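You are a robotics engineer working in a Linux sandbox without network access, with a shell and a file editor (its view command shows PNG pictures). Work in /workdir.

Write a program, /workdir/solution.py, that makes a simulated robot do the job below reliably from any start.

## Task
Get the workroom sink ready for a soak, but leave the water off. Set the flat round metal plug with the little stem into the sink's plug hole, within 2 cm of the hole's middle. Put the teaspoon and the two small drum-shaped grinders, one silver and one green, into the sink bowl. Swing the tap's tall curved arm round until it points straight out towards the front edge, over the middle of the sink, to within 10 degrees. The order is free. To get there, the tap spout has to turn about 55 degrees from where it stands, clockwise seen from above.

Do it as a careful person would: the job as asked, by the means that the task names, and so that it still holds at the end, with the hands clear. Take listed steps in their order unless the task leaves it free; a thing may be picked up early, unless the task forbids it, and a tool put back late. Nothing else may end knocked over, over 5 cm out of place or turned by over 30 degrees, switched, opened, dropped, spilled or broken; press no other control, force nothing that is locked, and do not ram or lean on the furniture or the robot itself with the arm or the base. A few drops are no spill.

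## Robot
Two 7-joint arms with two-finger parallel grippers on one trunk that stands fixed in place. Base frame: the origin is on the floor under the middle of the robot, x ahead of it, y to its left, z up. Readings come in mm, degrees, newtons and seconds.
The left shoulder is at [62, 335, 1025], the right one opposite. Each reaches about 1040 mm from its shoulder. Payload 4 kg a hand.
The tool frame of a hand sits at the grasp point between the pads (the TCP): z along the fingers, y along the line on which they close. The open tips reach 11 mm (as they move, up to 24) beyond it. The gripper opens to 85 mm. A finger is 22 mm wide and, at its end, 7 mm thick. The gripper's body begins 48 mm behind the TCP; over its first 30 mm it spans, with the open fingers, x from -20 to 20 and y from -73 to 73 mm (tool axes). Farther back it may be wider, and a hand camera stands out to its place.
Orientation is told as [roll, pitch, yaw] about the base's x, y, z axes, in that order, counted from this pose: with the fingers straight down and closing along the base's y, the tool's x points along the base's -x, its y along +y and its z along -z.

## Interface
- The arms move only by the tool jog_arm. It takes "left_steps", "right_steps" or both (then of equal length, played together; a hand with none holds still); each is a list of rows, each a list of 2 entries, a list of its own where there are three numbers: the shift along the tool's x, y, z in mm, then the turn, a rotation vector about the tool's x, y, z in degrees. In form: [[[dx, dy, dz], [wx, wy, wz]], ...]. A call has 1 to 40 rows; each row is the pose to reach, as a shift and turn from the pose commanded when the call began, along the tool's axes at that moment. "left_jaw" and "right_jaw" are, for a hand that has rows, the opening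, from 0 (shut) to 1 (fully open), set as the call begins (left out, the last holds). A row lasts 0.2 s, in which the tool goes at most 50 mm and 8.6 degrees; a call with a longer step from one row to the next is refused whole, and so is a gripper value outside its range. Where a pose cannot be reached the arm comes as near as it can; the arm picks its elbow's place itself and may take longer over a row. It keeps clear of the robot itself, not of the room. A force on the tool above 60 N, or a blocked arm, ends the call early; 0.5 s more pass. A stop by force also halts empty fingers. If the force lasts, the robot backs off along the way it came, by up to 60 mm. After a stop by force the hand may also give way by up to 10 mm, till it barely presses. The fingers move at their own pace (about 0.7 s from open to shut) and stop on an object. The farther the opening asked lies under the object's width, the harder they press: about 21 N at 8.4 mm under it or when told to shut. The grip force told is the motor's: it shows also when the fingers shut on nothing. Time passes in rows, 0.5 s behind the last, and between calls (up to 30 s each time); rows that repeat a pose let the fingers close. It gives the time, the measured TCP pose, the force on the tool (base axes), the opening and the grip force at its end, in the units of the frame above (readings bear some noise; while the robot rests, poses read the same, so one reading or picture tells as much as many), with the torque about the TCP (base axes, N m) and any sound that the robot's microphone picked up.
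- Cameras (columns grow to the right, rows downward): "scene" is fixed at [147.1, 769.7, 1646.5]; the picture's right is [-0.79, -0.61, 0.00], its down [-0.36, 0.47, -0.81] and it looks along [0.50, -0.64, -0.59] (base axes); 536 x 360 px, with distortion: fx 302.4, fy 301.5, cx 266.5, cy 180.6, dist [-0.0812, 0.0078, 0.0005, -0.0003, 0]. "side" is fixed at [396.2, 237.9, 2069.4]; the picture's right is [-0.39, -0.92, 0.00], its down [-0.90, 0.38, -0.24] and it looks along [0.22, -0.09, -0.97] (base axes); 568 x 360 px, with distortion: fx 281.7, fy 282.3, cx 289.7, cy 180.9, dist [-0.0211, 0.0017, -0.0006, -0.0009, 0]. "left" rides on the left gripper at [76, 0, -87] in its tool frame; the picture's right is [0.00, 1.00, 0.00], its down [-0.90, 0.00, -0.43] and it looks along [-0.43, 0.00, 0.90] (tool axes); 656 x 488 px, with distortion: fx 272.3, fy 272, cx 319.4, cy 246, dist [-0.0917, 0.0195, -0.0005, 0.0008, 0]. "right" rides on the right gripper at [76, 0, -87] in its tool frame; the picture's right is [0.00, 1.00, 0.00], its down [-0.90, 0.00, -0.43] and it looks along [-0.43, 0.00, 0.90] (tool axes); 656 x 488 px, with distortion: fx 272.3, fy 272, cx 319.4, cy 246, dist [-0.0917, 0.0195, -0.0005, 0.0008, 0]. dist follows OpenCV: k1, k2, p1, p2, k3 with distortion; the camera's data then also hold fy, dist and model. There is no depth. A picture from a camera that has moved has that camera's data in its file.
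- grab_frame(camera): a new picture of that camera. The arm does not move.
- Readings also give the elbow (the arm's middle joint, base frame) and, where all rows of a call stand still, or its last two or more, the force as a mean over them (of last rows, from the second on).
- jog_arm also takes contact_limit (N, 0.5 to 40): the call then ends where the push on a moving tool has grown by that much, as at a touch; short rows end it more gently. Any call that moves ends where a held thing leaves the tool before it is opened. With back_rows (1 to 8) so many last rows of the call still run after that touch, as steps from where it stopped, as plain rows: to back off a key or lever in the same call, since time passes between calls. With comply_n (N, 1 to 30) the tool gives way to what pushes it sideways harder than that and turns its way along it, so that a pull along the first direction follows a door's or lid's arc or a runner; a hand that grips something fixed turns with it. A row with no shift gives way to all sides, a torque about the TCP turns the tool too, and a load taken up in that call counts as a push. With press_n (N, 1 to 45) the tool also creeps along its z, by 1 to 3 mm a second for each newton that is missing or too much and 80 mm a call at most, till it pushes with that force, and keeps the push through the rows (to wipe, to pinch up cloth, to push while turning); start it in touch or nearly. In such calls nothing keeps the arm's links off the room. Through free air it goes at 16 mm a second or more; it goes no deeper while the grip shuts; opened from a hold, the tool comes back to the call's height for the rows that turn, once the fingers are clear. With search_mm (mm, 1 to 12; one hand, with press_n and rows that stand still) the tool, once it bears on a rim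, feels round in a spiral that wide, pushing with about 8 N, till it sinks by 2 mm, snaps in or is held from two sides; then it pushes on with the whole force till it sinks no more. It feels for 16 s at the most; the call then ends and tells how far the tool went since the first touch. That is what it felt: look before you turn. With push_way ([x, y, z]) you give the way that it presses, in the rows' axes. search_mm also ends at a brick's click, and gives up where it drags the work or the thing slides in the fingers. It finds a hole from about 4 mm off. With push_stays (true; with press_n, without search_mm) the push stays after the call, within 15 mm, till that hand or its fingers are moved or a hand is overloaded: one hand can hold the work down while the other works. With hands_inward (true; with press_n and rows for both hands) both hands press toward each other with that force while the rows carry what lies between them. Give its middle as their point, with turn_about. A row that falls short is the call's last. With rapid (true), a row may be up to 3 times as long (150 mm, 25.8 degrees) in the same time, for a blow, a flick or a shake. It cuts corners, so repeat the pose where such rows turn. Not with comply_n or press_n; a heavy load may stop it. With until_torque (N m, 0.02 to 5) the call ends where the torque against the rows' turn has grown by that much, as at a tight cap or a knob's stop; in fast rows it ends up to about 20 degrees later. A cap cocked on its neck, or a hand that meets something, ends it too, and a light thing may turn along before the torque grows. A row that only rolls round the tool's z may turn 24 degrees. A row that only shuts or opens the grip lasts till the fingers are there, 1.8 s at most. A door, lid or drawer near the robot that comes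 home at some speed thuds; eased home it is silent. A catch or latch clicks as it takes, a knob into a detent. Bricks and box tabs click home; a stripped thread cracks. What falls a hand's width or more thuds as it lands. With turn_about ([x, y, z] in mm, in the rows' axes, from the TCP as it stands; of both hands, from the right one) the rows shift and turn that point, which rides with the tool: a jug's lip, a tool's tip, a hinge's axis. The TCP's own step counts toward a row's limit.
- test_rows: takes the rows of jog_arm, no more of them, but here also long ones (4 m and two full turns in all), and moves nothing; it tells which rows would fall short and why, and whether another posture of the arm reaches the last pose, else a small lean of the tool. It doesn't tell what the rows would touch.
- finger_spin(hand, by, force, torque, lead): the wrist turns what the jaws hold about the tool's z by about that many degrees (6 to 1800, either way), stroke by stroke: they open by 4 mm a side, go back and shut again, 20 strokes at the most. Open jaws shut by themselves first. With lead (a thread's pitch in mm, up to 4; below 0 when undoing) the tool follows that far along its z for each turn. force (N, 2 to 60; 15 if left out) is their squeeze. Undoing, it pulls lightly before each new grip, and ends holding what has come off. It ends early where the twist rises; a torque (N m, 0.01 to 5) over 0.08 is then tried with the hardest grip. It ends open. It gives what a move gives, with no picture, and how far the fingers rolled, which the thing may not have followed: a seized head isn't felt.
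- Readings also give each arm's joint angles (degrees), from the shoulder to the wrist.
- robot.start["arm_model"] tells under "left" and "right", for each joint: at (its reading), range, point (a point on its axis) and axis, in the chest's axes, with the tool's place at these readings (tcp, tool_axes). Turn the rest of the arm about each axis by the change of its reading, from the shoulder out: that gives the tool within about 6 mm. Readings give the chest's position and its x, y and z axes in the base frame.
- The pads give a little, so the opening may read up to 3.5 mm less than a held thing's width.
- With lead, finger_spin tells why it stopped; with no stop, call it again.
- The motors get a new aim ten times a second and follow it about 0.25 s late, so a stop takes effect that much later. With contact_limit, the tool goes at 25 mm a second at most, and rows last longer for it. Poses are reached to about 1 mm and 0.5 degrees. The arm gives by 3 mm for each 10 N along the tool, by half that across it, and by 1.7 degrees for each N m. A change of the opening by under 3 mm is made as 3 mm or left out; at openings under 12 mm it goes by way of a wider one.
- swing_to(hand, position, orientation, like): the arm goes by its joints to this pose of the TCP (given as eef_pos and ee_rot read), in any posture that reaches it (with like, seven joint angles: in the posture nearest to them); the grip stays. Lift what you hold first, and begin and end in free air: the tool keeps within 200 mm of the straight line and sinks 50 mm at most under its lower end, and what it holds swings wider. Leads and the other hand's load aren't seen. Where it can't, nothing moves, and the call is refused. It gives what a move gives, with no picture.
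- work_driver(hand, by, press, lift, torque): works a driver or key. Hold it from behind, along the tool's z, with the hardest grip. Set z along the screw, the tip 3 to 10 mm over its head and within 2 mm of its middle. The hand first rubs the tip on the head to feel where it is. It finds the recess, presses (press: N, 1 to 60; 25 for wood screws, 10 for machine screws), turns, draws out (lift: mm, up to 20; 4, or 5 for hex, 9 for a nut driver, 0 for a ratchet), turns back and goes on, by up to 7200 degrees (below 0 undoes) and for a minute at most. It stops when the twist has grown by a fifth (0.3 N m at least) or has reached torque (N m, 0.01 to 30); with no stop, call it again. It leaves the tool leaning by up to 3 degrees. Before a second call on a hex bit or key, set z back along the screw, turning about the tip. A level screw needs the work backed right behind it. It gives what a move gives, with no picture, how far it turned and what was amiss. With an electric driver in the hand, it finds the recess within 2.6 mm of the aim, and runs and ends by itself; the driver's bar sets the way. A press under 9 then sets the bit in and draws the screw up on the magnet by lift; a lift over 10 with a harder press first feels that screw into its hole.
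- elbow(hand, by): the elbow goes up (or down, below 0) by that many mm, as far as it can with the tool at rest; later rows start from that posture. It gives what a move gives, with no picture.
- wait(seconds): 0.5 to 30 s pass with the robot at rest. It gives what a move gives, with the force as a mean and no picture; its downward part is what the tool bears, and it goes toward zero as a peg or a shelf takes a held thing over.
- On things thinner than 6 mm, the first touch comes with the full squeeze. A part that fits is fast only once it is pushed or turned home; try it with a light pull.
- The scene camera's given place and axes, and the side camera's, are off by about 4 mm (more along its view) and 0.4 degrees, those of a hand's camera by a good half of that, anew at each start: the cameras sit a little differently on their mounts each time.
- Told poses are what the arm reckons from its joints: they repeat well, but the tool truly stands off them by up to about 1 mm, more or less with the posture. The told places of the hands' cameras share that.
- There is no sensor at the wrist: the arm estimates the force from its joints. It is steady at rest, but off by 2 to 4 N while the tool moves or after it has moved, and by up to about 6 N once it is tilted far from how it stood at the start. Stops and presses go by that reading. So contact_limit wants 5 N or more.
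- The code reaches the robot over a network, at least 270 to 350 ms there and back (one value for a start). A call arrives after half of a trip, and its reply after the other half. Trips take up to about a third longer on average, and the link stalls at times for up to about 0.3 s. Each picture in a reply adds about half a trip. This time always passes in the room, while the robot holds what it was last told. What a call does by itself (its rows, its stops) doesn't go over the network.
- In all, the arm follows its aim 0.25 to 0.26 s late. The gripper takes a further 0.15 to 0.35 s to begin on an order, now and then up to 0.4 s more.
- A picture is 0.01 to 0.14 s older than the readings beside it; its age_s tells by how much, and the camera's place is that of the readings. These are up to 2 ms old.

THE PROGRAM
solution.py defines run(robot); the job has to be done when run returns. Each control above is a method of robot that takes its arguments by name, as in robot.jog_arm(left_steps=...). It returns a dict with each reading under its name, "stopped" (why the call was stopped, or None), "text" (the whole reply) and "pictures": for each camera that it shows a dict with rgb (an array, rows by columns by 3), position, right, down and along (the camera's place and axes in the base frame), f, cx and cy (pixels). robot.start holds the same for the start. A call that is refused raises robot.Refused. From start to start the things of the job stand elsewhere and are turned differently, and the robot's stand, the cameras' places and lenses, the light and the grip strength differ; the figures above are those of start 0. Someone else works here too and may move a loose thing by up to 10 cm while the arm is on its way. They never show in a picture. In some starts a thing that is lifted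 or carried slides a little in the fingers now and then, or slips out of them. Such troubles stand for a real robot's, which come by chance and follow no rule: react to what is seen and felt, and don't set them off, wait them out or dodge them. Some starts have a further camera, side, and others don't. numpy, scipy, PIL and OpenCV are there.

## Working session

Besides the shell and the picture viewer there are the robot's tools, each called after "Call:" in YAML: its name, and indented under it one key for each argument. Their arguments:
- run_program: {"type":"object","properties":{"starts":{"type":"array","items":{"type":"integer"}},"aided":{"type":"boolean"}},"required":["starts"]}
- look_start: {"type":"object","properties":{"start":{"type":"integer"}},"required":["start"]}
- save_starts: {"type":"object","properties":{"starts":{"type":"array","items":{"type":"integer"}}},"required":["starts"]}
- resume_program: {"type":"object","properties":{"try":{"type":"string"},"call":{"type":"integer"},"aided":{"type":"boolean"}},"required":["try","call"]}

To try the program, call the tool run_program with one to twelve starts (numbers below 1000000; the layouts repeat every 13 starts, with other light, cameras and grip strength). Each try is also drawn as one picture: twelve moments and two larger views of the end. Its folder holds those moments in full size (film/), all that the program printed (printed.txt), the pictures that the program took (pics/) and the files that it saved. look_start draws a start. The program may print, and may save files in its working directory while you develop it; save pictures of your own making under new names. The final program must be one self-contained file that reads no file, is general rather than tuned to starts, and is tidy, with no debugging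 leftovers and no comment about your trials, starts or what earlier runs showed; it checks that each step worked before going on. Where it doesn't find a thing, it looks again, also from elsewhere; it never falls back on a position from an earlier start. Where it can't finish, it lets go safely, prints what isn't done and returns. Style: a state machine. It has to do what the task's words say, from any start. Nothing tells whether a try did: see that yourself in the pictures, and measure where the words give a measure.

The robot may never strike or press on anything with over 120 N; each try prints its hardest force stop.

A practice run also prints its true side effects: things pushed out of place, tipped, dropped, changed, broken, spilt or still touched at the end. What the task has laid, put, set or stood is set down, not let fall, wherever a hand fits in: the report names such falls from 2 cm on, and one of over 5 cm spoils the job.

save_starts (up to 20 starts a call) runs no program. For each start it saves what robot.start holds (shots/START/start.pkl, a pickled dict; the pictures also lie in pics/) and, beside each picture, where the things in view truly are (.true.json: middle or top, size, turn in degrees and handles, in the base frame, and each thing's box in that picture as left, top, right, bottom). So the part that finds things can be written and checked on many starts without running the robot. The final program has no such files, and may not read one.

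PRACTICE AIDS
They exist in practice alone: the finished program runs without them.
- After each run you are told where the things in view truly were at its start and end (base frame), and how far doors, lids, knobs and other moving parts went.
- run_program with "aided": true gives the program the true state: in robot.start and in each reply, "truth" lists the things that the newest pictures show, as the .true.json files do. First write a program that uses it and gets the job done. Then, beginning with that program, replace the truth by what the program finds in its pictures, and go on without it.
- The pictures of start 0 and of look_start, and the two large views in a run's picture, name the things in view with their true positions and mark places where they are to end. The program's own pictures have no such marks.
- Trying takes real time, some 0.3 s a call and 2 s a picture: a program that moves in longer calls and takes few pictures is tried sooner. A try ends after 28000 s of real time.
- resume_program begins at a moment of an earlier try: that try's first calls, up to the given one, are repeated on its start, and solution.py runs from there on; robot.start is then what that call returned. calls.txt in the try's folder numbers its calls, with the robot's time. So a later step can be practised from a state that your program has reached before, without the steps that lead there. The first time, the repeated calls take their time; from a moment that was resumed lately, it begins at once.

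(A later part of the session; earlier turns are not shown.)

```bash
cd /workdir; ls; ls dev runs; wc -l dev/main.py; sed -n 1,520p dev/main.py
```

```text
dev
pics
runs
shots
solution.py
start0
dev:
avg.py
avg2.py
build.sh
common.py
hooks.py
kin.py
main.py
mont.py
p_sink.py
summ.py
t1.py
t2.py
t3.py
t_plan.py
tab.py
x1.py
x2.py
xlib.py

runs:
002_start2
003_start0
004_start0
005_start0
1030 dev/main.py
"""Gets the sink ready for a soak: plug in the drain, grinders and teaspoon in
the bowl, spout over the middle, water left off.

All planning is done in the sink's frame, which is measured first: u points to
the wall, v to the left, z up, and the origin lies under the middle of the bowl.
Places on a level are complex numbers u + iv. A pose of a hand is the array
[u, v, z, heading, lean]: the fingers close along a level line and lean from the
vertical towards the heading, with the camera on top. Units are mm and degrees.
"""
from collections import namedtuple
from dataclasses import dataclass
from enum import Enum, auto

import cv2
import numpy as np
from scipy import ndimage
from scipy.spatial.transform import Rotation

# Dimensions of the built-in furniture.
COUNTER_Z, RIM_Z, BOWL_Z = 910.0, 914.0, 740.0
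FRONT_U, WALL_U, COUNTER_HALF_LENGTH = -318.0, 305.0, 1050.0
CUPBOARD_U, CUPBOARD_Z = -25.0, 1440.0
PLATE = (31.5, 251.5, 267.0, 18.0)       # middle u, half depth, half width, corner radius
BOWL_MOUTH = (0.0, 184.0, 228.0, 45.0)
BOWL_FLOOR = (0.0, 171.0, 216.0, 40.0)
DRAIN = 30.0 + 0j
TAP, TAP_LEVER = 235.0 + 0j, 235.0 - 60j
SPOUT_REACH, SPOUT_RADIUS, SPOUT_ARCH_Z, SPOUT_END_Z = 190.0, 11.0, 1165.0, 1105.0
SPOUT_TOLD_ANGLE = 55.0

PLUG_TOLERANCE, SPOUT_TOLERANCE = 12.0, 4.0
FULL_OPENING = 85.0
MAX_TRIES = 6


class Setback(Exception):
    """A step did not work out."""


# ------------------------------------------------------------------ geometry

def unit(degrees):
    return np.exp(1j * np.radians(degrees))


def wrap(degrees, period=360.0):
    return (degrees + period / 2) % period - period / 2


def stack(*columns):
    return np.stack(np.broadcast_arrays(*columns), -1).astype(float)


def at(place, z):
    return stack(np.real(place), np.imag(place), z)


def flat(points):
    return points[..., 0] + 1j * points[..., 1]


def norm(vectors):
    return np.linalg.norm(vectors, axis=-1)


def grid(low, high, cell):
    us, vs = np.arange(low.real, high.real + cell / 2, cell), np.arange(low.imag, high.imag + cell / 2, cell)
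    return us[:, None] + 1j * vs


def inside(box, place):
    """Distance from the outline of a rounded rectangle, above 0 within it."""
    middle, half_u, half_v, radius = box
    du, dv = abs(np.real(place) - middle) - half_u + radius, abs(np.imag(place)) - half_v + radius
    return radius - np.hypot(np.maximum(du, 0), np.maximum(dv, 0)) - np.minimum(np.maximum(du, dv), 0)


def attitude(poses):
    """The tool's axes, as columns."""
    ahead, lean = unit(poses[..., 3]), unit(poses[..., 4])
    return np.stack([at(ahead * lean.real, lean.imag), at(-1j * ahead, 0), at(ahead * lean.imag, -lean.real)], -1)


def shifted(poses, by):
    return np.concatenate([poses[..., :3] + by, poses[..., 3:]], -1)


def raised(poses, height):
    return shifted(poses, [0, 0, height])


def backed(poses, distance):
    return shifted(poses, -attitude(poses)[..., 2] * np.asarray(distance)[..., None])


def spout_end(angle):
    return TAP - SPOUT_REACH * unit(angle)


class Frame:
    """Where the sink's frame lies in the robot's base frame."""

    def __init__(self):
        self.origin, self.yaw = 0j, 0.0

    def move(self, place, turn):
        self.origin += place * unit(self.yaw)
        self.yaw += turn

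    def to_base(self, points):
        return at(self.origin + flat(points) * unit(self.yaw), points[..., 2])

    def from_base(self, points):
        points = np.asarray(points, float)
        return at((flat(points) - self.origin) * unit(-self.yaw), points[..., 2])

    def pose_to_base(self, poses):
        return self.to_base(poses), attitude(poses + [0, 0, 0, self.yaw, 0])


# -------------------------------------------------------------------- vision

Outline = namedtuple("Outline", "height points normals")
Match = namedtuple("Match", "score place turn")


def oval(height, half_length, half_width=None, middle=0.0):
    half_width = half_width or half_length
    spokes = unit(np.arange(0, 360, 3))
    normals = spokes.real * half_width + 1j * spokes.imag * half_length
    points = middle + spokes.real * half_length + 1j * spokes.imag * half_width
    return Outline(height, points, normals / abs(normals))


def rails(height, start, end, half_width):
    along = np.arange(start, end, 1.0)
    return Outline(height, np.r_[along + 1j * half_width, along - 1j * half_width], np.full(2 * len(along), 1j))


def rounded_box(height, box):
    middle, half_u, half_v, radius = box
    sides, ends = rails(height, radius - half_u, half_u - radius, half_v), rails(height, radius - half_v, half_v - radius, half_u)
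    spokes = unit(np.arange(0.5, 360, 60 / radius))
    corners = np.sign(spokes.real) * (half_u - radius) + 1j * np.sign(spokes.imag) * (half_v - radius) + radius * spokes
    return Outline(height, middle + np.r_[sides.points, 1j * ends.points, corners],
                   np.r_[sides.normals, 1j * ends.normals, spokes])


def joined(*outlines):
    return Outline(outlines[0].height, np.concatenate([o.points for o in outlines]),
                   np.concatenate([o.normals for o in outlines]))


SINK_SHAPE = [joined(rounded_box(2, PLATE), rounded_box(2, BOWL_MOUTH))]
DRAIN_SHAPE = [joined(oval(0, 45), oval(0, 30.5), oval(0, 20.3))]


def edge_field(image, weak):
    """Edges as complex numbers of twice their normal's angle (from the row axis);
    the size nears 1 for gradients well over `weak`."""
    gradient = (cv2.Sobel(image, -1, 0, 1) + 1j * cv2.Sobel(image, -1, 1, 0)) / 8
    field = (gradient ** 2).mean(-1)
    return field / (abs(field) + weak ** 2)


class View:
    """A calibrated picture that is read at points of the sink's frame."""

    def __init__(self, picture, frame, covered=()):
        self.camera, self.frame = picture, frame
        self.tone = cv2.GaussianBlur(np.log(picture["rgb"].astype(np.float32) + 12), (0, 0), 0.8)
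        self.free = np.ones(self.tone.shape[:2], np.uint8)
        for corners in covered:
            cv2.fillConvexPoly(self.free, cv2.convexHull(self.pixels(corners).astype(np.int32)), 0)

    @property
    def eye(self):
        return self.frame.from_base(self.camera["position"])

    def pixels(self, points):
        camera = self.camera
        rays = self.frame.to_base(points) - camera["position"]
        depth = np.maximum(rays @ camera["along"], 1e-3)
        x, y = np.clip(rays @ camera["right"] / depth, -4, 4), np.clip(rays @ camera["down"] / depth, -4, 4)
        k1, k2, p1, p2, k3 = camera.get("dist", [0] * 5)
        r2 = np.minimum(x * x + y * y, 2.5)
        gain = 1 + r2 * (k1 + r2 * (k2 + r2 * k3))
        column = camera["f"] * (x * gain + 2 * p1 * x * y + p2 * (r2 + 2 * x * x)) + camera["cx"]
        row = camera.get("fy", camera["f"]) * (y * gain + 2 * p2 * x * y + p1 * (r2 + 2 * y * y)) + camera["cy"]
        return np.stack([column, row], -1).astype(np.float32)

    def sample(self, points):
        """The log colours at a 2-D array of points, and which of them are in sight."""
        pixels = self.pixels(points)
        return (cv2.remap(self.tone, pixels, None, cv2.INTER_LINEAR, borderMode=cv2.BORDER_REPLICATE),
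                cv2.remap(self.free, pixels, None, cv2.INTER_NEAREST) > 0)

    def edges(self, places, z):
        tone, seen = self.sample(at(places, z))
        return edge_field(tone, 0.02) * seen, seen.astype(np.float32)


def correlate(image, kernel):
    return cv2.filter2D(np.float32(image), -1, np.float32(kernel), borderType=cv2.BORDER_CONSTANT)


def find(views, shape, level, around, span, cell, turns=(0.0,), allowed=None):
    """The best fit of a shape's outlines to the edges in the views, within span
    of a place. The score, up to 1, is that of the outline that fits worst."""
    size = max(abs(outline.points).max() for outline in shape) + 2 * cell
    places = grid(around - span - size * (1 + 1j), around + span + size * (1 + 1j), cell)
    reach, needed = int(size / cell), 0.8 * min(len(views), 2)
    scores = np.ones((len(turns),) + places.shape, np.float32)
    for outline in shape:
        edges, seen = map(sum, zip(*(view.edges(places, level + outline.height) for view in views)))
        for score, turn in zip(scores, turns):
            points = outline.points * unit(turn) / cell
            cells = (np.rint(points.real).astype(int) + reach, np.rint(points.imag).astype(int) + reach)
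            kernel, count = np.zeros((2, 2 * reach + 1, 2 * reach + 1), complex)
            np.add.at(kernel, cells, (outline.normals * unit(turn)) ** 2 / len(points))
            np.add.at(count, cells, 1 / len(points))
            fit = correlate(edges.real, kernel.real) + correlate(edges.imag, kernel.imag)
            np.minimum(score, fit / np.maximum(correlate(seen, count.real), needed), out=score)
    offset = places - around
    scores *= (abs(offset.real) <= span.real) & (abs(offset.imag) <= span.imag)
    if allowed:
        scores *= allowed(places)
    peak = np.unravel_index(scores.argmax(), scores.shape)
    near = tuple(slice(max(index - 3, 0), index + 4) for index in peak)
    weights = np.maximum(scores[near] - 0.85 * scores[peak], 0) + 1e-9
    return Match(float(scores[peak]), np.average(places[near[1:]], weights=weights.sum(0)),
                 np.average(np.asarray(turns)[near[0]], weights=weights.sum((1, 2))))


def greenness(views, places, z):
    """By how much green outweighs red and blue at the places, in log units."""
    total, count = np.zeros(places.shape), np.zeros(places.shape)
    for view in views:
        tone, seen = view.sample(at(places, z))
        total += (tone[..., 1] - np.maximum(tone[..., 0], tone[..., 2])) * seen
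        count += seen
    return total / np.maximum(count, 1)


def find_spout(views):
    """The score and the angle at which the outer half of the spout's arch lies along edges."""
    angles = np.arange(-90, 90.1, 0.5)
    bend = np.radians(np.arange(90, -1, -5))
    drop = np.arange(SPOUT_ARCH_Z - 5, SPOUT_END_Z, -5)
    out = np.r_[SPOUT_REACH / 2 * (1 + np.cos(bend)), np.full(len(drop), SPOUT_REACH)]
    line = at(TAP - out * unit(angles)[:, None], np.r_[SPOUT_ARCH_Z + SPOUT_REACH / 2 * np.sin(bend), drop])
    total, count = 0, 0
    for view in views:
        field = edge_field(view.tone, 0.02).astype(np.complex64)
        across = np.cross(np.gradient(line, axis=1), line - view.eye)
        across *= SPOUT_RADIUS / norm(across)[..., None]
        for share in (-0.9, -0.6, 0.6, 0.9):
            pixels = view.pixels(line + share * across)
            normals = flat(np.gradient(pixels, axis=1)).conj()
            edges = flat(cv2.remap(stack(field.real, field.imag), pixels, None, cv2.INTER_LINEAR))
            seen = cv2.remap(view.free, pixels, None, cv2.INTER_NEAREST)
            total = total + (seen * (edges * np.exp(-2j * np.angle(normals))).real).sum(1)
            count = count + seen.sum(1)
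    scores = ndimage.gaussian_filter1d(total / np.maximum(count, 3 * len(out) * len(views)), 2)
    return float(scores.max()), float(angles[scores.argmax()])


# -------------------------------------------------------------------- things

@dataclass(frozen=True)
class Kind:
    shape: list        # outlines over the level that it rests on
    spheres: tuple     # (distance along it, distance across it, height, radius) of its bulk
    widths: tuple      # range of the openings read while it is held
    opening: float     # of the fingers round it
    grip_height: float
    tip_height: float  # of the fingertips as they hold it
    max_skew: float    # between its length and the hand's heading; None if it is round


PLUG = Kind([oval(3, 34), oval(24, 10)],
            ((0, 0, 15, 12), (22, 0, 8, 12), (-22, 0, 8, 12), (0, 22, 8, 12), (0, -22, 8, 12)),
            (14, 25), 50, 22, 9, None)
GRINDER = Kind([oval(42, 26)], ((0, 0, 21, 30),), (44, 60), 85, 25, 6, None)
SPOON = Kind([rails(7, -60, 22, 3.7), oval(7, 23.5, 14, 51)],
             ((-60, 0, 8, 14), (-30, 0, 8, 10), (0, 0, 8, 10), (30, 0, 8, 10), (60, 0, 8, 14)),
             (1.5, 14), 46, 9, 1, 45)


@dataclass
class Thing:
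    name: str
    kind: Kind
    green: bool = False
    place: complex = None
    turn: float = 0.0
    level: float = COUNTER_Z
    tries: int = 0

    @property
    def done(self):
        if self.place is None or self.level != BOWL_Z:
            return False
        return self.kind is not PLUG or abs(self.place - DRAIN) < PLUG_TOLERANCE

    def spheres(self):
        along, across, height, radius = np.array(self.kind.spheres, float).T
        return at(self.place + (along + 1j * across) * unit(self.turn), self.level + height), radius


def tip_length(opening):
    """How far the fingertips reach beyond the TCP; they ride on swinging links."""
    return np.sqrt(57.5 ** 2 - (opening / 2 - 5.5) ** 2) - 33


def grip_poses(kind, place, level, heading, lean):
    """The poses at which the pads meet a thing's grip point in their middle."""
    sin, cos = np.sin(np.radians(lean)), np.cos(np.radians(lean))
    rise, slope = kind.grip_height - kind.tip_height, np.maximum(sin / cos, 1e-3)
    corner = (rise * slope - np.minimum(rise / slope, 22 / cos - rise * slope)) / 2
    tip = tip_length(np.mean(kind.widths))
    point = place + (corner + 11 * cos - tip * sin) * unit(heading)
    return stack(point.real, point.imag, level + kind.tip_height + 11 * sin + tip * cos, heading, lean)


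# ---------------------------------------------------------------------- room

class Room:
    """What the arms have to keep clear of."""

    CELL, TALLEST = 10.0, 250.0
    LOW, HIGH = complex(FRONT_U - 80, -COUNTER_HALF_LENGTH), complex(WALL_U, COUNTER_HALF_LENGTH)

    def __init__(self):
        self.spout = SPOUT_TOLD_ANGLE
        self.clutter = None

    def fixed_gap(self, points, with_spout=True):
        """Distance to the counter, the bowl, the walls, the cupboards and the tap."""
        place, u, z = flat(points), points[..., 0], points[..., 2]
        depth = np.clip((RIM_Z - z) / (RIM_Z - BOWL_Z), 0, 1)
        aside = np.maximum(inside(BOWL_MOUTH, place) - 12 * depth, FRONT_U - u)
        gaps = [corner_gap(aside, z - RIM_Z), z - BOWL_Z, WALL_U - u, COUNTER_HALF_LENGTH - points[..., 1],
                corner_gap(CUPBOARD_U - u, CUPBOARD_Z - z),
                corner_gap(abs(place - TAP) - 25, z - SPOUT_ARCH_Z), corner_gap(abs(place - TAP_LEVER) - 35, z - 1110)]
        if with_spout:
            local = (TAP - place) * unit(-self.spout)
            out = local.real - SPOUT_REACH / 2
            in_plane = np.where(z > SPOUT_ARCH_Z, np.hypot(out, z - SPOUT_ARCH_Z) - SPOUT_REACH / 2,
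                                np.hypot(local.real - SPOUT_REACH, np.maximum(SPOUT_END_Z - z, 0)))
            gaps.append(np.hypot(in_plane, local.imag) - SPOUT_RADIUS - 4)
        return np.minimum.reduce(gaps)

    def clutter_gap(self, points):
        if self.clutter is None:
            return np.full(points.shape[:-1], np.inf)
        cells = (points - at(self.LOW, COUNTER_Z)) / self.CELL
        return ndimage.map_coordinates(self.clutter, np.moveaxis(cells, -1, 0), order=1, mode="nearest")

    def map_clutter(self, views, things):
        """Carves whatever else stands on the counter out of the views: a column
        is taken to be filled as far up as no view sees bare counter behind it."""
        places, fine = grid(self.LOW, self.HIGH, self.CELL), grid(self.LOW, self.HIGH, 2.5)
        heights = np.arange(0, self.TALLEST + 80, self.CELL)
        bare_seen = np.zeros(places.shape + heights.shape, bool)
        busy_seen = np.zeros(places.shape + heights.shape, np.int8)
        for view in views:
            verdict, eye = self.judge_counter(view, fine, things), view.eye
            scale = (eye[2] - COUNTER_Z) / np.maximum(eye[2] - COUNTER_Z - heights, 1)
            behind = (flat(eye) + (places[..., None] - flat(eye)) * scale - self.LOW) / 2.5
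            verdicts = ndimage.map_coordinates(verdict, [behind.real, behind.imag], order=0)
            bare_seen |= verdicts < 0
            busy_seen += verdicts > 0
        filled = np.logical_and.accumulate(~bare_seen[..., 3:], axis=2) & (busy_seen[..., 3:4] >= 2)
        tops = np.where(filled[..., 0], np.minimum(heights[2] + self.CELL * filled.sum(2), self.TALLEST), -1)
        self.tops = tops
        solid = heights <= tops[..., None]
        self.clutter = (ndimage.distance_transform_edt(~solid) - 0.5) * self.CELL if solid.any() else None

    @staticmethod
    def judge_counter(view, places, things):
        """-1 where the view shows bare counter or a known thing, 1 where something else, else 0."""
        tone, seen = view.sample(at(places, COUNTER_Z))
        known = (inside(PLATE, places) > -14) | (places.real < FRONT_U + 12)
        eye = view.eye
        for thing in things:
            for point, radius in zip(*thing.spheres()):
                for height in (0, 2 * (point[2] - thing.level)):
                    scale = (eye[2] - COUNTER_Z) / (eye[2] - COUNTER_Z - height)
                    known |= abs(places - flat(eye) - (flat(point) - flat(eye)) * scale) < radius * scale + 14
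        seen &= places.real < WALL_U - 12
        if not (seen & ~known).any():
            return np.zeros(places.shape, np.int8)
        tone = tone - np.median(tone[seen & ~known], axis=0)
        rough = abs(edge_field(tone, 0.03)) > 0.5
        odd = (np.ptp(cv2.blur(tone, (5, 5)), axis=2) > 0.3) | (tone.mean(2) < -0.8)
        disc = cv2.getStructuringElement(cv2.MORPH_ELLIPSE, (17, 17))
        busy = ndimage.binary_fill_holes(cv2.morphologyEx(np.uint8((rough | odd) & seen & ~known), cv2.MORPH_CLOSE, disc))
        return np.where(busy, 1, -1).astype(np.int8) * seen


def corner_gap(first, second):
    """Distance to the solid in which both measures are below 0."""
    return np.hypot(np.maximum(first, 0), np.maximum(second, 0)) + np.minimum(np.maximum(first, second), 0)


# ---------------------------------------------------------------------- arms

def hand_spheres(opening):
    """The hand as spheres: x, y, z in the tool's frame, and radius."""
    half, tip = opening / 2, tip_length(opening)
    pairs = [(0, half + 5, tip - 22, 11), (0, half + 14, tip - 45, 20), (0, 54, -62, 21), (0, 24, -76, 24),
             (62, 26, -151, 25)]
    singles = [(-41, 0, -92, 19), (-41, 0, -110, 19), (81, 0, -98, 23), (0, 0, -122, 41), (0, 0, -310, 56)]
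    singles += [(0, 0, z, 39) for z in range(-150, -290, -26)]
    return np.array(singles + [(x, side * y, z, r) for x, y, z, r in pairs for side in (1, -1)], float)


def hand_blocks(opening):
    """Corners of the blocks of the hand that its camera sees, in the tool's frame."""
    half, tip = opening / 2, tip_length(opening)
    finger = [(13, half - 2, tip + 2), (13, half + 10, tip + 2), (13, half - 2, tip - 38), (20, half + 30, tip - 36)]
    links = [(20, half - 7, tip - 34), (20, half + 34, tip - 30), (20, 80, -60), (20, 0, -75), (20, 75, -85)]
    palm = [(20, 0, -46), (20, 40, -50), (30, 40, -90), (30, 0, -90)]
    return [np.array([(face * x, side * y, z) for x, y, z in block for face in (1, -1)], float)
            for block in (finger, links, palm) for side in (1, -1)]


class Link:
    """The robot's controls and its latest readings."""

    def __init__(self, robot):
        self.robot, self.readings = robot, robot.start

    def call(self, control, **arguments):
        try:
            reply = getattr(self.robot, control)(**arguments)
        except self.robot.Refused as refusal:
            raise Setback(f"{control} was refused: {refusal}") from None
        self.readings = {**self.readings, **reply}
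        return reply


class Arm:
    DOWN = np.diag([-1.0, 1.0, -1.0])

    def __init__(self, link, frame, name):
        self.link, self.frame, self.name = link, frame, name
        start = link.robot.start
        model = start["arm_model"][name]
        axes, chest = np.array(start["chest axes"]), np.array(start["chest position"])
        shoulder, elbow, wrist = np.array(model["point"])[[1, 3, 5]]
        self.base_shoulder = chest + shoulder @ axes
        self.upper, self.fore, self.hand = norm(elbow - shoulder), norm(wrist - elbow), norm(model["tcp"] - wrist)
        self.swivel_sign = model["axis"][0][2]
        self.resting = False

    def reading(self, name):
        return np.array(self.link.readings[f"{self.name}_{name}"], float)

    @property
    def shoulder(self):
        return self.frame.from_base(self.base_shoulder)

    @property
    def opening(self):
        return float(np.clip(self.reading("width"), 0, FULL_OPENING))

    @property
    def base_attitude(self):
        return Rotation.from_euler("xyz", self.reading("ee_rot"), degrees=True).as_matrix() @ self.DOWN

    @property
    def pose(self):
        point, axes = self.frame.from_base(self.reading("eef_pos")), self.base_attitude
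        ahead = 1j * flat(axes[:, 1])
        bearing = self.bearing(flat(point))
        heading = bearing + wrap(np.angle(ahead, deg=True) - self.frame.yaw - bearing)
        return np.r_[point, heading, np.degrees(np.arctan2((flat(axes[:, 2]) / ahead).real, -axes[2, 2]))]

    @property
    def rest_pose(self):
        outward = 25 * np.sign(self.base_shoulder[1]) - self.frame.yaw
        return np.r_[at(flat(self.shoulder) + 340 * unit(outward), 1200), outward, 20]

    def bearing(self, place):
        return np.angle(place - flat(self.shoulder), deg=True)

    def posture(self, poses):
        """The wrist and the raised elbow at the poses, and the reach that is left over (below 0: out of range)."""
        along = attitude(poses)[..., 2]
        wrist = poses[..., :3] - self.hand * along
        span = norm(wrist - self.shoulder)[..., None]
        towards = (wrist - self.shoulder) / span
        up = [0, 0, 1] - towards * towards[..., 2:]
        forth = np.minimum((self.upper ** 2 - self.fore ** 2 + span ** 2) / (2 * span), self.upper)
        elbow = self.shoulder + forth * towards + np.sqrt(self.upper ** 2 - forth ** 2) * up / norm(up)[..., None]
        bend = np.degrees(np.arccos(np.clip(((wrist - elbow) * along).sum(-1) / norm(wrist - elbow), -1, 1)))
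        twist = abs(poses[..., 3] - self.bearing(flat(wrist)))
        spare = np.minimum.reduce([self.upper + self.fore - 4 - span[..., 0], span[..., 0] - 270, 3 * (114 - bend),
                                   130 - twist, abs(flat(wrist - self.shoulder)) - 120])
        return wrist, elbow, spare

    def coarse_spheres(self):
        """The arm as it stands, for the other one to avoid."""
        tcp, elbow = self.frame.from_base([self.reading("eef_pos"), self.reading("elbow")])
        wrist = self.frame.from_base(self.reading("eef_pos") - self.hand * self.base_attitude[:, 2])
        points = [tcp + (wrist - tcp) * share for share in (0.25, 0.6, 1)] + [(wrist + elbow) / 2, elbow]
        return np.array(points), np.array([115, 100, 90, 90, 90])

    def look(self):
        picture = self.link.call("grab_frame", camera=self.name)["pictures"][self.name]
        blocks = [self.frame.from_base(self.reading("eef_pos") + corners @ self.base_attitude.T)
                  for corners in hand_blocks(self.opening)]
        return View(picture, self.frame, blocks)

    def swing_to_rest(self):
        point, axes = self.frame.pose_to_base(self.rest_pose)
        swivel = self.swivel_sign * (self.rest_pose[3] + self.frame.yaw)
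        reply = self.link.call("swing_to", hand=self.name, position=point.tolist(), like=[swivel, -10, 0, 90, 0, 80, 0],
```

```bash
cd /workdir; sed -n 520,1030p dev/main.py
```

```text
        reply = self.link.call("swing_to", hand=self.name, position=point.tolist(), like=[swivel, -10, 0, 90, 0, 80, 0],
                               orientation=Rotation.from_matrix(axes @ self.DOWN).as_euler("xyz", degrees=True).tolist())
        if reply["stopped"]:
            raise Setback(reply["stopped"])
        self.resting = True

    def jog(self, poses, **options):
        """Plays the poses as rows; returns why the call was stopped, if it was."""
        points, axes = self.frame.pose_to_base(np.array(poses))
        shifts = (points - self.reading("eef_pos")) @ self.base_attitude
        turns = Rotation.from_matrix(self.base_attitude.T @ axes).as_rotvec(degrees=True)
        self.resting = False
        return self.link.call("jog_arm", **{f"{self.name}_steps": np.stack([shifts, turns], 1).tolist()}, **options)["stopped"]

    def follow(self, *waypoints, step=30.0):
        poses = interpolate([self.pose, *waypoints], step, dwell=True)
        for part in np.array_split(poses, -(-len(poses) // 36)):
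            stopped = self.jog(part)
            if stopped:
                raise Setback(stopped)
            if norm(self.pose[:3] - part[-1, :3]) > 12:
                raise Setback(f"the {self.name} arm fell short of its pose")

    def feel(self, pose, limit=7.0):
        """Goes slowly to the pose or to a touch; returns the distance that is left."""
        stopped = self.jog(interpolate([self.pose, pose], 5.0), contact_limit=limit)
        return norm(self.pose[:3] - pose[:3]) if stopped else 0.0

    def set_jaw(self, opening):
        """Moves the fingers alone and waits until they stand."""
        still = [[[0, 0, 0], [0, 0, 0]]] * 5
        for _ in range(3):
            before = self.opening
            self.link.call("jog_arm", **{f"{self.name}_steps": still, f"{self.name}_jaw": opening / FULL_OPENING})
            if abs(self.opening - opening) < 3 or abs(self.opening - before) < 0.5 or self.reading("grip_force") > 12:
                return


def interpolate(waypoints, step, dwell=False):
    """Poses at most a step and 6 degrees apart; with dwell, corners are held for a row."""
    poses = []
    for start, end in zip(waypoints, waypoints[1:]):
        change = end - start
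        count = int(max(norm(change[:3]) / step, norm(change[3:]) / 6)) + 1
        poses += [start] * bool(dwell and poses) + [start + change * k / count for k in range(1, count + 1)]
    return np.array(poses)


# ------------------------------------------------------------------ planning

Transfer = namedtuple("Transfer", "cost arm pick drop spot level")
FORBIDDEN = 1e4


class Planner:
    """Rates poses by reach and clearance, and picks grips, views and routes by that."""

    LEANS = np.arange(0.0, 65.0, 4.0)
    HOVER, STANDOFF = 25.0, 65.0

    def __init__(self, arms, room, things):
        self.arms, self.room, self.things = arms, room, things

    def cost(self, arm, poses, opening, load=None, ignore=None, with_spout=True):
        """Small for an easy pose, FORBIDDEN or more for one out of reach or in touch with something."""
        wrist, elbow, spare = arm.posture(poses)
        costs = np.where(spare < 0, FORBIDDEN * (1 - spare / 10), (np.maximum(30 - spare, 0) / 12) ** 2)
        rated = spare > -15
        poses, wrist, elbow = poses[rated], wrist[rated], elbow[rated]
        spheres = hand_spheres(opening)
        points = [poses[:, None, :3] + spheres[:, :3] @ attitude(poses).swapaxes(1, 2),
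                  wrist[:, None] + (elbow - wrist)[:, None] * np.array([[0.25], [0.5], [1.0]])]
        radii = [spheres[:, 3], [50, 50, 65]]
        if load:
            along, across, height, radius = np.array(load.spheres, float).T
            grip = grip_poses(load, 0j, 0, poses[:, 3], poses[:, 4])
            points.append((poses - grip)[:, None, :3] + at((along + 1j * across) * unit(poses[:, 3:4]), height))
            radii.append(radius)
        points, radii = np.concatenate(points, 1), np.concatenate(radii)
        gaps = self.room.fixed_gap(points, with_spout)
        others = [thing.spheres() for thing in self.things if thing.place is not None and thing is not ignore]
        others += [other.coarse_spheres() for other in self.arms if other is not arm]
        for middle, radius in zip(*map(np.concatenate, zip(*others))):
            gaps = np.minimum(gaps, norm(points - middle) - radius)
        gaps, clutter = gaps - radii, self.room.clutter_gap(points) - radii
        costs[rated] += (FORBIDDEN * np.maximum(4 - gaps.min(1), 0) + ((np.maximum(30 - gaps, 0) / 12) ** 2).sum(1)
                         + ((np.maximum(30 - clutter, 0) / 10) ** 2).sum(1))
        return costs

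    def grip_table(self, arm, thing, places, level, twists):
        """Poses and costs for holding the thing at the places, by lean, place and heading."""
        headings = arm.bearing(places)[:, None] + twists
        poses = grip_poses(thing.kind, places[:, None], level, headings, self.LEANS[:, None, None])
        costs = (self.cost(arm, poses, thing.kind.opening, ignore=thing) + (twists / 60) ** 2
                 + self.cost(arm, raised(poses, self.HOVER), thing.kind.opening, thing.kind, thing))
        return poses, costs

    def pick_table(self, arm, thing):
        """The best pose for taking the thing at each lean, and its cost."""
        poses, costs = self.grip_table(arm, thing, np.array([thing.place]), thing.level, np.arange(-100, 101, 5))
        costs += self.cost(arm, backed(poses, self.STANDOFF), thing.kind.opening, ignore=thing)
        costs += ((poses[..., 4] - 16) / 20) ** 2
        if thing.kind.max_skew:
            skew = abs(wrap(poses[..., 3] - thing.turn, 180))
            costs += (skew / 12) ** 2 + FORBIDDEN * (skew > thing.kind.max_skew)
        return cheapest(poses[:, 0], costs[:, 0])

    def drop_table(self, arm, thing, places, level):
        """The best pose for setting the thing down, by lean and place, and its cost."""
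        twists = np.arange(-60, 61, 10 if len(places) == 1 else 20)
        poses, costs = self.grip_table(arm, thing, places, level, twists)
        along, across, _, radius = np.array(thing.kind.spheres, float).T
        footprint = places[:, None, None] + (along + 1j * across) * unit(poses[0, ..., 3:4])
        if level == BOWL_Z:
            room = inside(BOWL_FLOOR, footprint)
            if thing.kind is not PLUG:
                room = np.minimum(room, abs(footprint - DRAIN) - 55)
        else:
            room = np.minimum.reduce([-inside(PLATE, footprint), footprint.real - FRONT_U - 25,
                                      self.room.clutter_gap(at(footprint, level)) - 25])
        for other in self.things:
            if other is not thing and other.place is not None and other.level == level:
                points, radii = other.spheres()
                room = np.minimum(room, (abs(footprint[..., None] - flat(points)) - radii).min(-1))
        room = (room - radius).min(-1)
        return cheapest(poses, costs + FORBIDDEN * (room < 8) + (np.maximum(35 - room, 0) / 8) ** 2)

    def transfer(self, thing):
        """How to get the thing to its goal with its lean unchanged in the hand; where
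        no one grip will do, how to get it to a spot on the counter from which one will."""
        goals = np.array([DRAIN]) if thing.kind is PLUG else grid(-130 - 175j, 130 + 175j, 25).ravel()
        picks = [self.pick_table(arm, thing) for arm in self.arms]
        ends = [self.drop_table(arm, thing, goals, BOWL_Z) for arm in self.arms]
        direct = self.best_transfer(picks, ends, goals, BOWL_Z, 0)
        if direct.cost < 45:
            return direct
        spots = grid(-260 - 520j, 60 + 520j, 40).ravel()
        spots = spots[inside(PLATE, spots) < -25]
        stops = [self.drop_table(arm, thing, spots, COUNTER_Z) for arm in self.arms]
        onward = np.min([stop[1] + end[1].min(1)[:, None] for stop, end in zip(stops, ends)], axis=(0, 1))
        relayed = self.best_transfer(picks, stops, spots, COUNTER_Z, onward + abs(spots - thing.place) / 100)
        best = min(direct, relayed, key=lambda transfer: transfer.cost)
        if best.cost >= FORBIDDEN:
            raise Setback("no hand can take it to the bowl")
        return best

    def best_transfer(self, picks, drops, places, level, extra):
        costs = np.array([pick[1][:, None] + drop[1] + extra for pick, drop in zip(picks, drops)])
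        side, lean, spot = np.unravel_index(costs.argmin(), costs.shape)
        return Transfer(costs.min(), self.arms[side], picks[side][0][lean], drops[side][0][lean, spot], places[spot], level)

    def viewpoint(self, point, distance, lean, twist=0.0, arms=None):
        """An arm and a pose from which its hand points at the point, as nearly as asked as can be."""
        options = []
        for arm in arms or self.arms:
            twists, leans, distances = np.meshgrid(twist + np.arange(-40, 41, 10), lean + np.arange(-15, 31, 5),
                                                   distance * np.array([0.85, 1, 1.15]))
            poses = backed(stack(*point, arm.bearing(flat(point)) + twists, leans), distances)
            costs = (self.cost(arm, poses, FULL_OPENING) + ((twists - twist) / 20) ** 2 + ((leans - lean) / 10) ** 2
                     + abs(distances / distance - 1) * 10 + abs(flat(point - arm.shoulder)) / 200 + 0.7 * arm.resting)
            options.append((costs.min(), arm, poses.reshape(-1, 5)[costs.argmin()]))
        cost, arm, pose = min(options, key=lambda option: option[0])
        if cost >= FORBIDDEN:
            raise Setback("no hand can look there")
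        return arm, pose

    def route(self, arm, goal, opening, load=None, ignore=None):
        """Waypoints to the goal: up and back, across, and down again."""
        start, routes = arm.pose, []

        def withdrawn(pose, height, share):
            rise = max(height - pose[2], 0)
            return shifted(pose, at(-min(rise * np.tan(np.radians(share * pose[4])), 250) * unit(pose[3]), rise))

        routes.append([start, goal])
        for height in (940, 970, 1000, 1040, 1090, 1150, 1210):
            for first in (0, 0.5, 1):
                for last in (0, 0.5, 1):
                    routes.append([start, withdrawn(start, height, first), withdrawn(goal, height, last), goal])
            for back in (80, 200):
                corners = [shifted(withdrawn(pose, height, 0.5), [-back, 0, 0]) for pose in (start, goal)]
                routes += [[start, *corners, goal], [start, withdrawn(start, height, 0.5), sum(corners) / 2,
                                                     withdrawn(goal, height, 0.5), goal]]
        paths = [interpolate(route, 15.0) for route in routes]
        poses = np.concatenate(paths)
        costs = self.cost(arm, poses, opening, load, ignore) + 0.4
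        if load:
            costs += np.maximum(FRONT_U + 40 - poses[:, 0], 0) / 10 + np.maximum(poses[:, 2] - 980, 0) / 150
        parts = np.split(costs, np.cumsum([len(path) for path in paths])[:-1])
        best = int(np.argmin([part.sum() for part in parts]))
        if parts[best].max() > max(FORBIDDEN, self.cost(arm, start[None], opening, load, ignore)[0] + FORBIDDEN / 2):
            raise Setback(f"the {arm.name} arm finds no clear way")
        route = routes[best]
        return [end for begin, end in zip(route, route[1:]) if end is goal or norm(end - begin) > 1]

    def spout_turn(self, angle):
        """An arm and the poses in which it leads the spout's end from the angle to 0."""
        angles = np.linspace(angle, 0, int(abs(angle) / 3) + 2)
        ends, options = spout_end(angles), []
        for arm in self.arms:
            twists, leans, shares = (mesh.reshape(-1, 1) for mesh in
                                     np.meshgrid(np.arange(-40, 41, 10), np.arange(50, 81, 5), (0.25, 0.5, 1)))
            headings = arm.bearing(ends.mean()) + twists + shares * (angles - angle / 2)
            poses = backed(stack(ends.real, ends.imag, SPOUT_END_Z + 22, headings, leans), 4)
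            costs = (self.cost(arm, poses, FULL_OPENING, with_spout=False).max(1)
                     + self.cost(arm, backed(poses[:, 0], self.STANDOFF), FULL_OPENING)
                     + (((headings - angles) / 30) ** 2).max(1)
                     + ((twists / 30) ** 2 + ((leans - 65) / 10) ** 2 + 1 - shares)[:, 0])
            options.append((costs.min(), arm, poses[costs.argmin()]))
        cost, arm, poses = min(options, key=lambda option: option[0])
        if cost >= FORBIDDEN:
            raise Setback("no hand can turn the spout")
        return arm, poses


def cheapest(poses, costs):
    """The best of the poses along the last axis of the costs."""
    best = costs.argmin(-1)[..., None, None]
    return np.take_along_axis(poses, best, -2)[..., 0, :], costs.min(-1)


# ------------------------------------------------------------- state machine

class State(Enum):
    FIND_SINK = auto()
    SURVEY = auto()
    CHOOSE = auto()
    SEARCH = auto()
    APPROACH = auto()
    GRASP = auto()
    CARRY = auto()
    SET_DOWN = auto()
    INSPECT_BOWL = auto()
    CHECK_SPOUT = auto()
    TURN_SPOUT = auto()
    RECOVER = auto()
    FINISH = auto()
    END = auto()


class Job:
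    """Each state is the method of its name, which returns the next state."""

    SEEN = 0.45

    def __init__(self, robot):
        self.link, self.frame, self.room = Link(robot), Frame(), Room()
        self.arms = [Arm(self.link, self.frame, name) for name in ("left", "right")]
        self.things = [Thing("plug", PLUG), Thing("silver grinder", GRINDER),
                       Thing("green grinder", GRINDER, green=True), Thing("teaspoon", SPOON)]
        self.planner = Planner(self.arms, self.room, self.things)
        self.arm = self.thing = self.plan = None
        self.holding = self.sink_found = self.surveyed = self.inspected = self.spout_done = False
        self.last_seen = {}
        self.setbacks = self.spout_tries = 0

    def run(self):
        state = State.FIND_SINK
        while state is not State.END:
            try:
                state = getattr(self, state.name.lower())()
            except Setback as setback:
                print(f"{state.name.lower().replace('_', ' ')}: {setback}")
                self.setbacks += 1
                state = State.RECOVER if self.setbacks < 30 else State.FINISH

    # Moves and looks that the states share.

    def go(self, arm, pose, load=None, ignore=None):
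        for other in self.arms:
            if other is not arm:
                self.park(other)
        self.arm = arm
        arm.follow(*self.planner.route(arm, pose, arm.opening, load, ignore), step=22.0 if load else 35.0)

    def park(self, arm):
        if not arm.resting:
            arm.follow(*self.planner.route(arm, arm.rest_pose, arm.opening), step=35.0)
            arm.resting = True

    def view_of(self, point, distance, lean, twist=0.0):
        arm, pose = self.planner.viewpoint(point, distance, lean, twist)
        self.go(arm, pose)
        if arm.opening < FULL_OPENING - 5:
            arm.set_jaw(FULL_OPENING)
        return arm.look()

    def sight(self, thing, views, level, around, span, cell, turns=None):
        """Notes where the thing lies if the views show it within span of a place."""
        def allowed(places):
            if level == BOWL_Z:
                fits = inside(BOWL_FLOOR, places) > 0
            else:
                fits = (inside(BOWL_MOUTH, places) < 10) & (places.real > FRONT_U) & (places.real < WALL_U)
            for other in self.things:
                if other is not thing and other.place is not None and other.level == level:
                    fits &= abs(places - other.place) > 25
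            if thing.kind is GRINDER:
                fits &= (cv2.blur(greenness(views, places, level + 42), (7, 7)) > 0.12) == thing.green
            return fits

        if turns is None:
            turns = np.arange(-12, 372, 4.0) if thing.kind.max_skew else [0.0]
        match = find(views, thing.kind.shape, level, around, span, cell, turns, allowed)
        if match.score < self.SEEN:
            return False
        thing.place, thing.turn, thing.level = match.place, match.turn, level
        self.last_seen[thing.name] = match.place
        return True

    def confirm(self, thing, view, span=14.0):
        """Refines the thing's place from one close view; forgets it if it is not there."""
        turns = thing.turn + np.arange(-16, 17, 2.0) if thing.kind.max_skew else None
        if not self.sight(thing, [view], thing.level, thing.place, span * (1 + 1j), 1.25, turns):
            thing.place = None
        return thing.place is not None

    def check_hold(self):
        low, high = self.thing.kind.widths
        if not low <= self.arm.opening <= high:
            raise Setback(f"the {self.thing.name} is not in the hand")

    # States.

    def find_sink(self):
        """Finds the sink roughly in the fixed cameras, then exactly with a hand's camera."""
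        for arm in self.arms:
            if not arm.resting:
                arm.swing_to_rest()
        self.frame.move(-self.frame.origin * unit(-self.frame.yaw), -self.frame.yaw)
        fixed = [View(self.link.call("grab_frame", camera=name)["pictures"][name], self.frame)
                 for name in self.link.robot.start["pictures"] if name not in ("left", "right")]
        views = fixed + [arm.look() for arm in self.arms]
        rough = max((find([view], SINK_SHAPE, COUNTER_Z, 700 + 0j, 500 + 1000j, 8, np.arange(-80, 81, 2.0))
                     for view in views), key=lambda match: match.score)
        if rough.score < 0.4:
            raise Setback("the sink is not in sight")
        self.frame.move(rough.place, rough.turn)
        view = self.view_of(at(-40 + 0j, COUNTER_Z - 40), 370, 25)
        rim = find([view], SINK_SHAPE, COUNTER_Z, 0j, 45 + 45j, 2.5, np.arange(-4, 4.1, 0.5))
        if rim.score < 0.4:
            raise Setback("the sink's rim is not where it seemed to be")
        self.frame.move(rim.place, rim.turn)
        drain = find([view], DRAIN_SHAPE, BOWL_Z, DRAIN, 15 + 15j, 1.25)
        if drain.score < 0.4:
            raise Setback("the plug hole is not in sight")
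        self.frame.move(drain.place - DRAIN, 0)
        self.sink_found = True
        return State.SURVEY

    def survey(self):
        """Looks over the counter on both sides of the sink, for the things and for what stands in the way."""
        views = []
        for side in ((-1, 1) if self.arm.name == "right" else (1, -1)):
            spots = [complex(u, side * v) for u, v in ((-190, 370), (50, 370), (50, 530), (-190, 530))]
            half = [self.view_of(at(spot, COUNTER_Z), 330, 28) for spot in spots]
            for thing in self.things:
                if thing.place is None:
                    self.sight(thing, half, COUNTER_Z, side * 480j, 320 + 260j, 2.0)
            views += half
        self.room.map_clutter(views, [thing for thing in self.things if thing.place is not None])
        self.surveyed = True
        return State.CHOOSE

    def choose(self):
        waiting = [thing for thing in self.things if not thing.done and thing.tries < MAX_TRIES]
        if not waiting:
            return State.CHECK_SPOUT if self.inspected else State.INSPECT_BOWL
        self.thing = min(waiting, key=lambda thing: thing.tries // 3)
        if self.thing.place is None:
            return State.SEARCH
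        self.thing.tries += 1
        self.inspected = False
        self.plan = self.planner.transfer(self.thing)
        return State.APPROACH

    def search(self):
        """Looks for the thing from two sides, first where it was last, then ever farther off."""
        thing = self.thing
        spots = [complex(u, v) for v in (0, 400, -400, 700, -700) for u in (-150, 80)]
        last = self.last_seen.get(thing.name, 0j)
        for spot in [last] + sorted(spots, key=lambda spot: abs(spot - last)):
            try:
                aim = at(spot, COUNTER_Z if inside(BOWL_MOUTH, spot) < 0 else BOWL_Z + 70)
                views = [self.view_of(aim + [0, side * 40, 0], 260, 22, -side * 20) for side in (1, -1)]
            except Setback:
                continue
            if any(self.sight(thing, views, level, spot, 230 + 230j, 2.0) for level in (COUNTER_Z, BOWL_Z)):
                return State.CHOOSE
        thing.tries = MAX_TRIES
        return State.CHOOSE

    def approach(self):
        """Brings the open hand close and looks whether the thing is still there."""
        thing, (_, arm, pick, *_) = self.thing, self.plan
        self.go(arm, backed(pick, Planner.STANDOFF))
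        if abs(arm.opening - FULL_OPENING) > 3:
            arm.set_jaw(FULL_OPENING)
        if not self.confirm(thing, arm.look()):
            raise Setback(f"the {thing.name} is no longer where it was")
        return State.GRASP

    def grasp(self):
        thing, arm, kind = self.thing, self.arm, self.thing.kind
        pose = grip_poses(kind, thing.place, thing.level, *self.plan.pick[3:])
        if kind.opening < FULL_OPENING:
            arm.set_jaw(kind.opening)
        arm.follow(backed(pose, 40))
        if kind is SPOON:
            if arm.feel(raised(pose, 5)) > 6:
                raise Setback("the fingers met something on their way")
            arm.feel(raised(pose, -7))
            arm.follow(raised(arm.pose, 3))
        elif arm.feel(pose) > 5:
            raise Setback("the fingers met something on their way")
        self.holding = True
        arm.set_jaw(0)
        self.check_hold()
        return State.CARRY

    def carry(self):
        self.arm.follow(raised(self.arm.pose, Planner.HOVER), step=12.0)
        self.check_hold()
        self.go(self.arm, raised(self.plan.drop, Planner.HOVER), self.thing.kind, self.thing)
        self.check_hold()
        return State.SET_DOWN

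    def set_down(self):
        """Lowers the thing until it is borne, lets go, and looks whether it stays."""
        thing, arm, plan = self.thing, self.arm, self.plan
        for _ in range(3):
            if arm.feel(raised(plan.drop, -6)) < 14:
                break
        self.check_hold()
        arm.set_jaw(min(thing.kind.opening, arm.opening + 24))
        self.holding = False
        thing.place, thing.level, thing.turn = plan.spot, plan.level, plan.drop[3]
        self.last_seen[thing.name] = plan.spot
        arm.follow(backed(arm.pose, Planner.STANDOFF), step=15.0)
        arm.set_jaw(FULL_OPENING)
        thing.place = None
        if not self.sight(thing, [arm.look()], plan.level, plan.spot, 25 + 25j, 1.25):
            raise Setback(f"the {thing.name} is not seen where it was set down")
        return State.CHOOSE

    def inspect_bowl(self):
        """Makes sure that nothing in the bowl has been pushed away since it was set down."""
        self.inspected = True
        view = self.view_of(at(-30 + 0j, BOWL_Z), 330, 15)
        for thing in self.things:
            if thing.done:
                self.confirm(thing, view)
        return State.CHOOSE

    def check_spout(self):
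        aim = at(spout_end(self.room.spout), SPOUT_ARCH_Z - 40)
        score, angle = find_spout([self.view_of(aim, 170, 70, twist) for twist in (-20, 20)])
        self.spout_tries += 1
        if score < 0.3:
            raise Setback("the spout is not in sight")
        self.room.spout, self.spout_done = angle, abs(angle) <= SPOUT_TOLERANCE
        return State.FINISH if self.spout_done or self.spout_tries > MAX_TRIES else State.TURN_SPOUT

    def turn_spout(self):
        """Pinches the spout's end and leads it round the tap."""
        arm, poses = self.planner.spout_turn(self.room.spout)
        self.go(arm, backed(poses[0], Planner.STANDOFF))
        if arm.feel(poses[0]) > 5:
            raise Setback("the fingers met something on their way")
        arm.set_jaw(0)
        if abs(arm.opening - 2 * SPOUT_RADIUS) > 5:
            raise Setback("the spout is not between the fingers")
        stopped = arm.jog(poses[1:], contact_limit=40)
        self.room.spout = np.angle(TAP - flat(arm.pose), deg=True)
        if stopped:
            raise Setback(stopped)
        arm.set_jaw(FULL_OPENING)
        arm.follow(backed(arm.pose, Planner.STANDOFF), step=15.0)
        return State.CHECK_SPOUT

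    def recover(self):
        """Lets go of whatever the hand has, backs off, and takes the job up again."""
        if not self.sink_found:
            return State.FIND_SINK
        self.let_go()
        if not self.surveyed:
            return State.SURVEY
        return State.CHOOSE if self.spout_tries <= MAX_TRIES else State.FINISH

    def let_go(self):
        arm = self.arm
        if self.holding:
            self.holding, self.thing.place = False, None
            self.last_seen[self.thing.name] = flat(arm.pose)
        arm.set_jaw(FULL_OPENING)
        arm.jog(interpolate([arm.pose, backed(arm.pose, 50)], 15.0))

    def finish(self):
        for arm in self.arms:
            try:
                self.park(arm)
            except Setback as setback:
                print(f"the {arm.name} arm stays where it is: {setback}")
        undone = [f"the {thing.name} is not in its place" for thing in self.things if not thing.done]
        undone += ["the spout does not point to the front"] * (not self.spout_done)
        print("Not done: " + "; ".join(undone) if undone else "The sink is ready for a soak.")
        return State.END


def run(robot):
    Job(robot).run()
```

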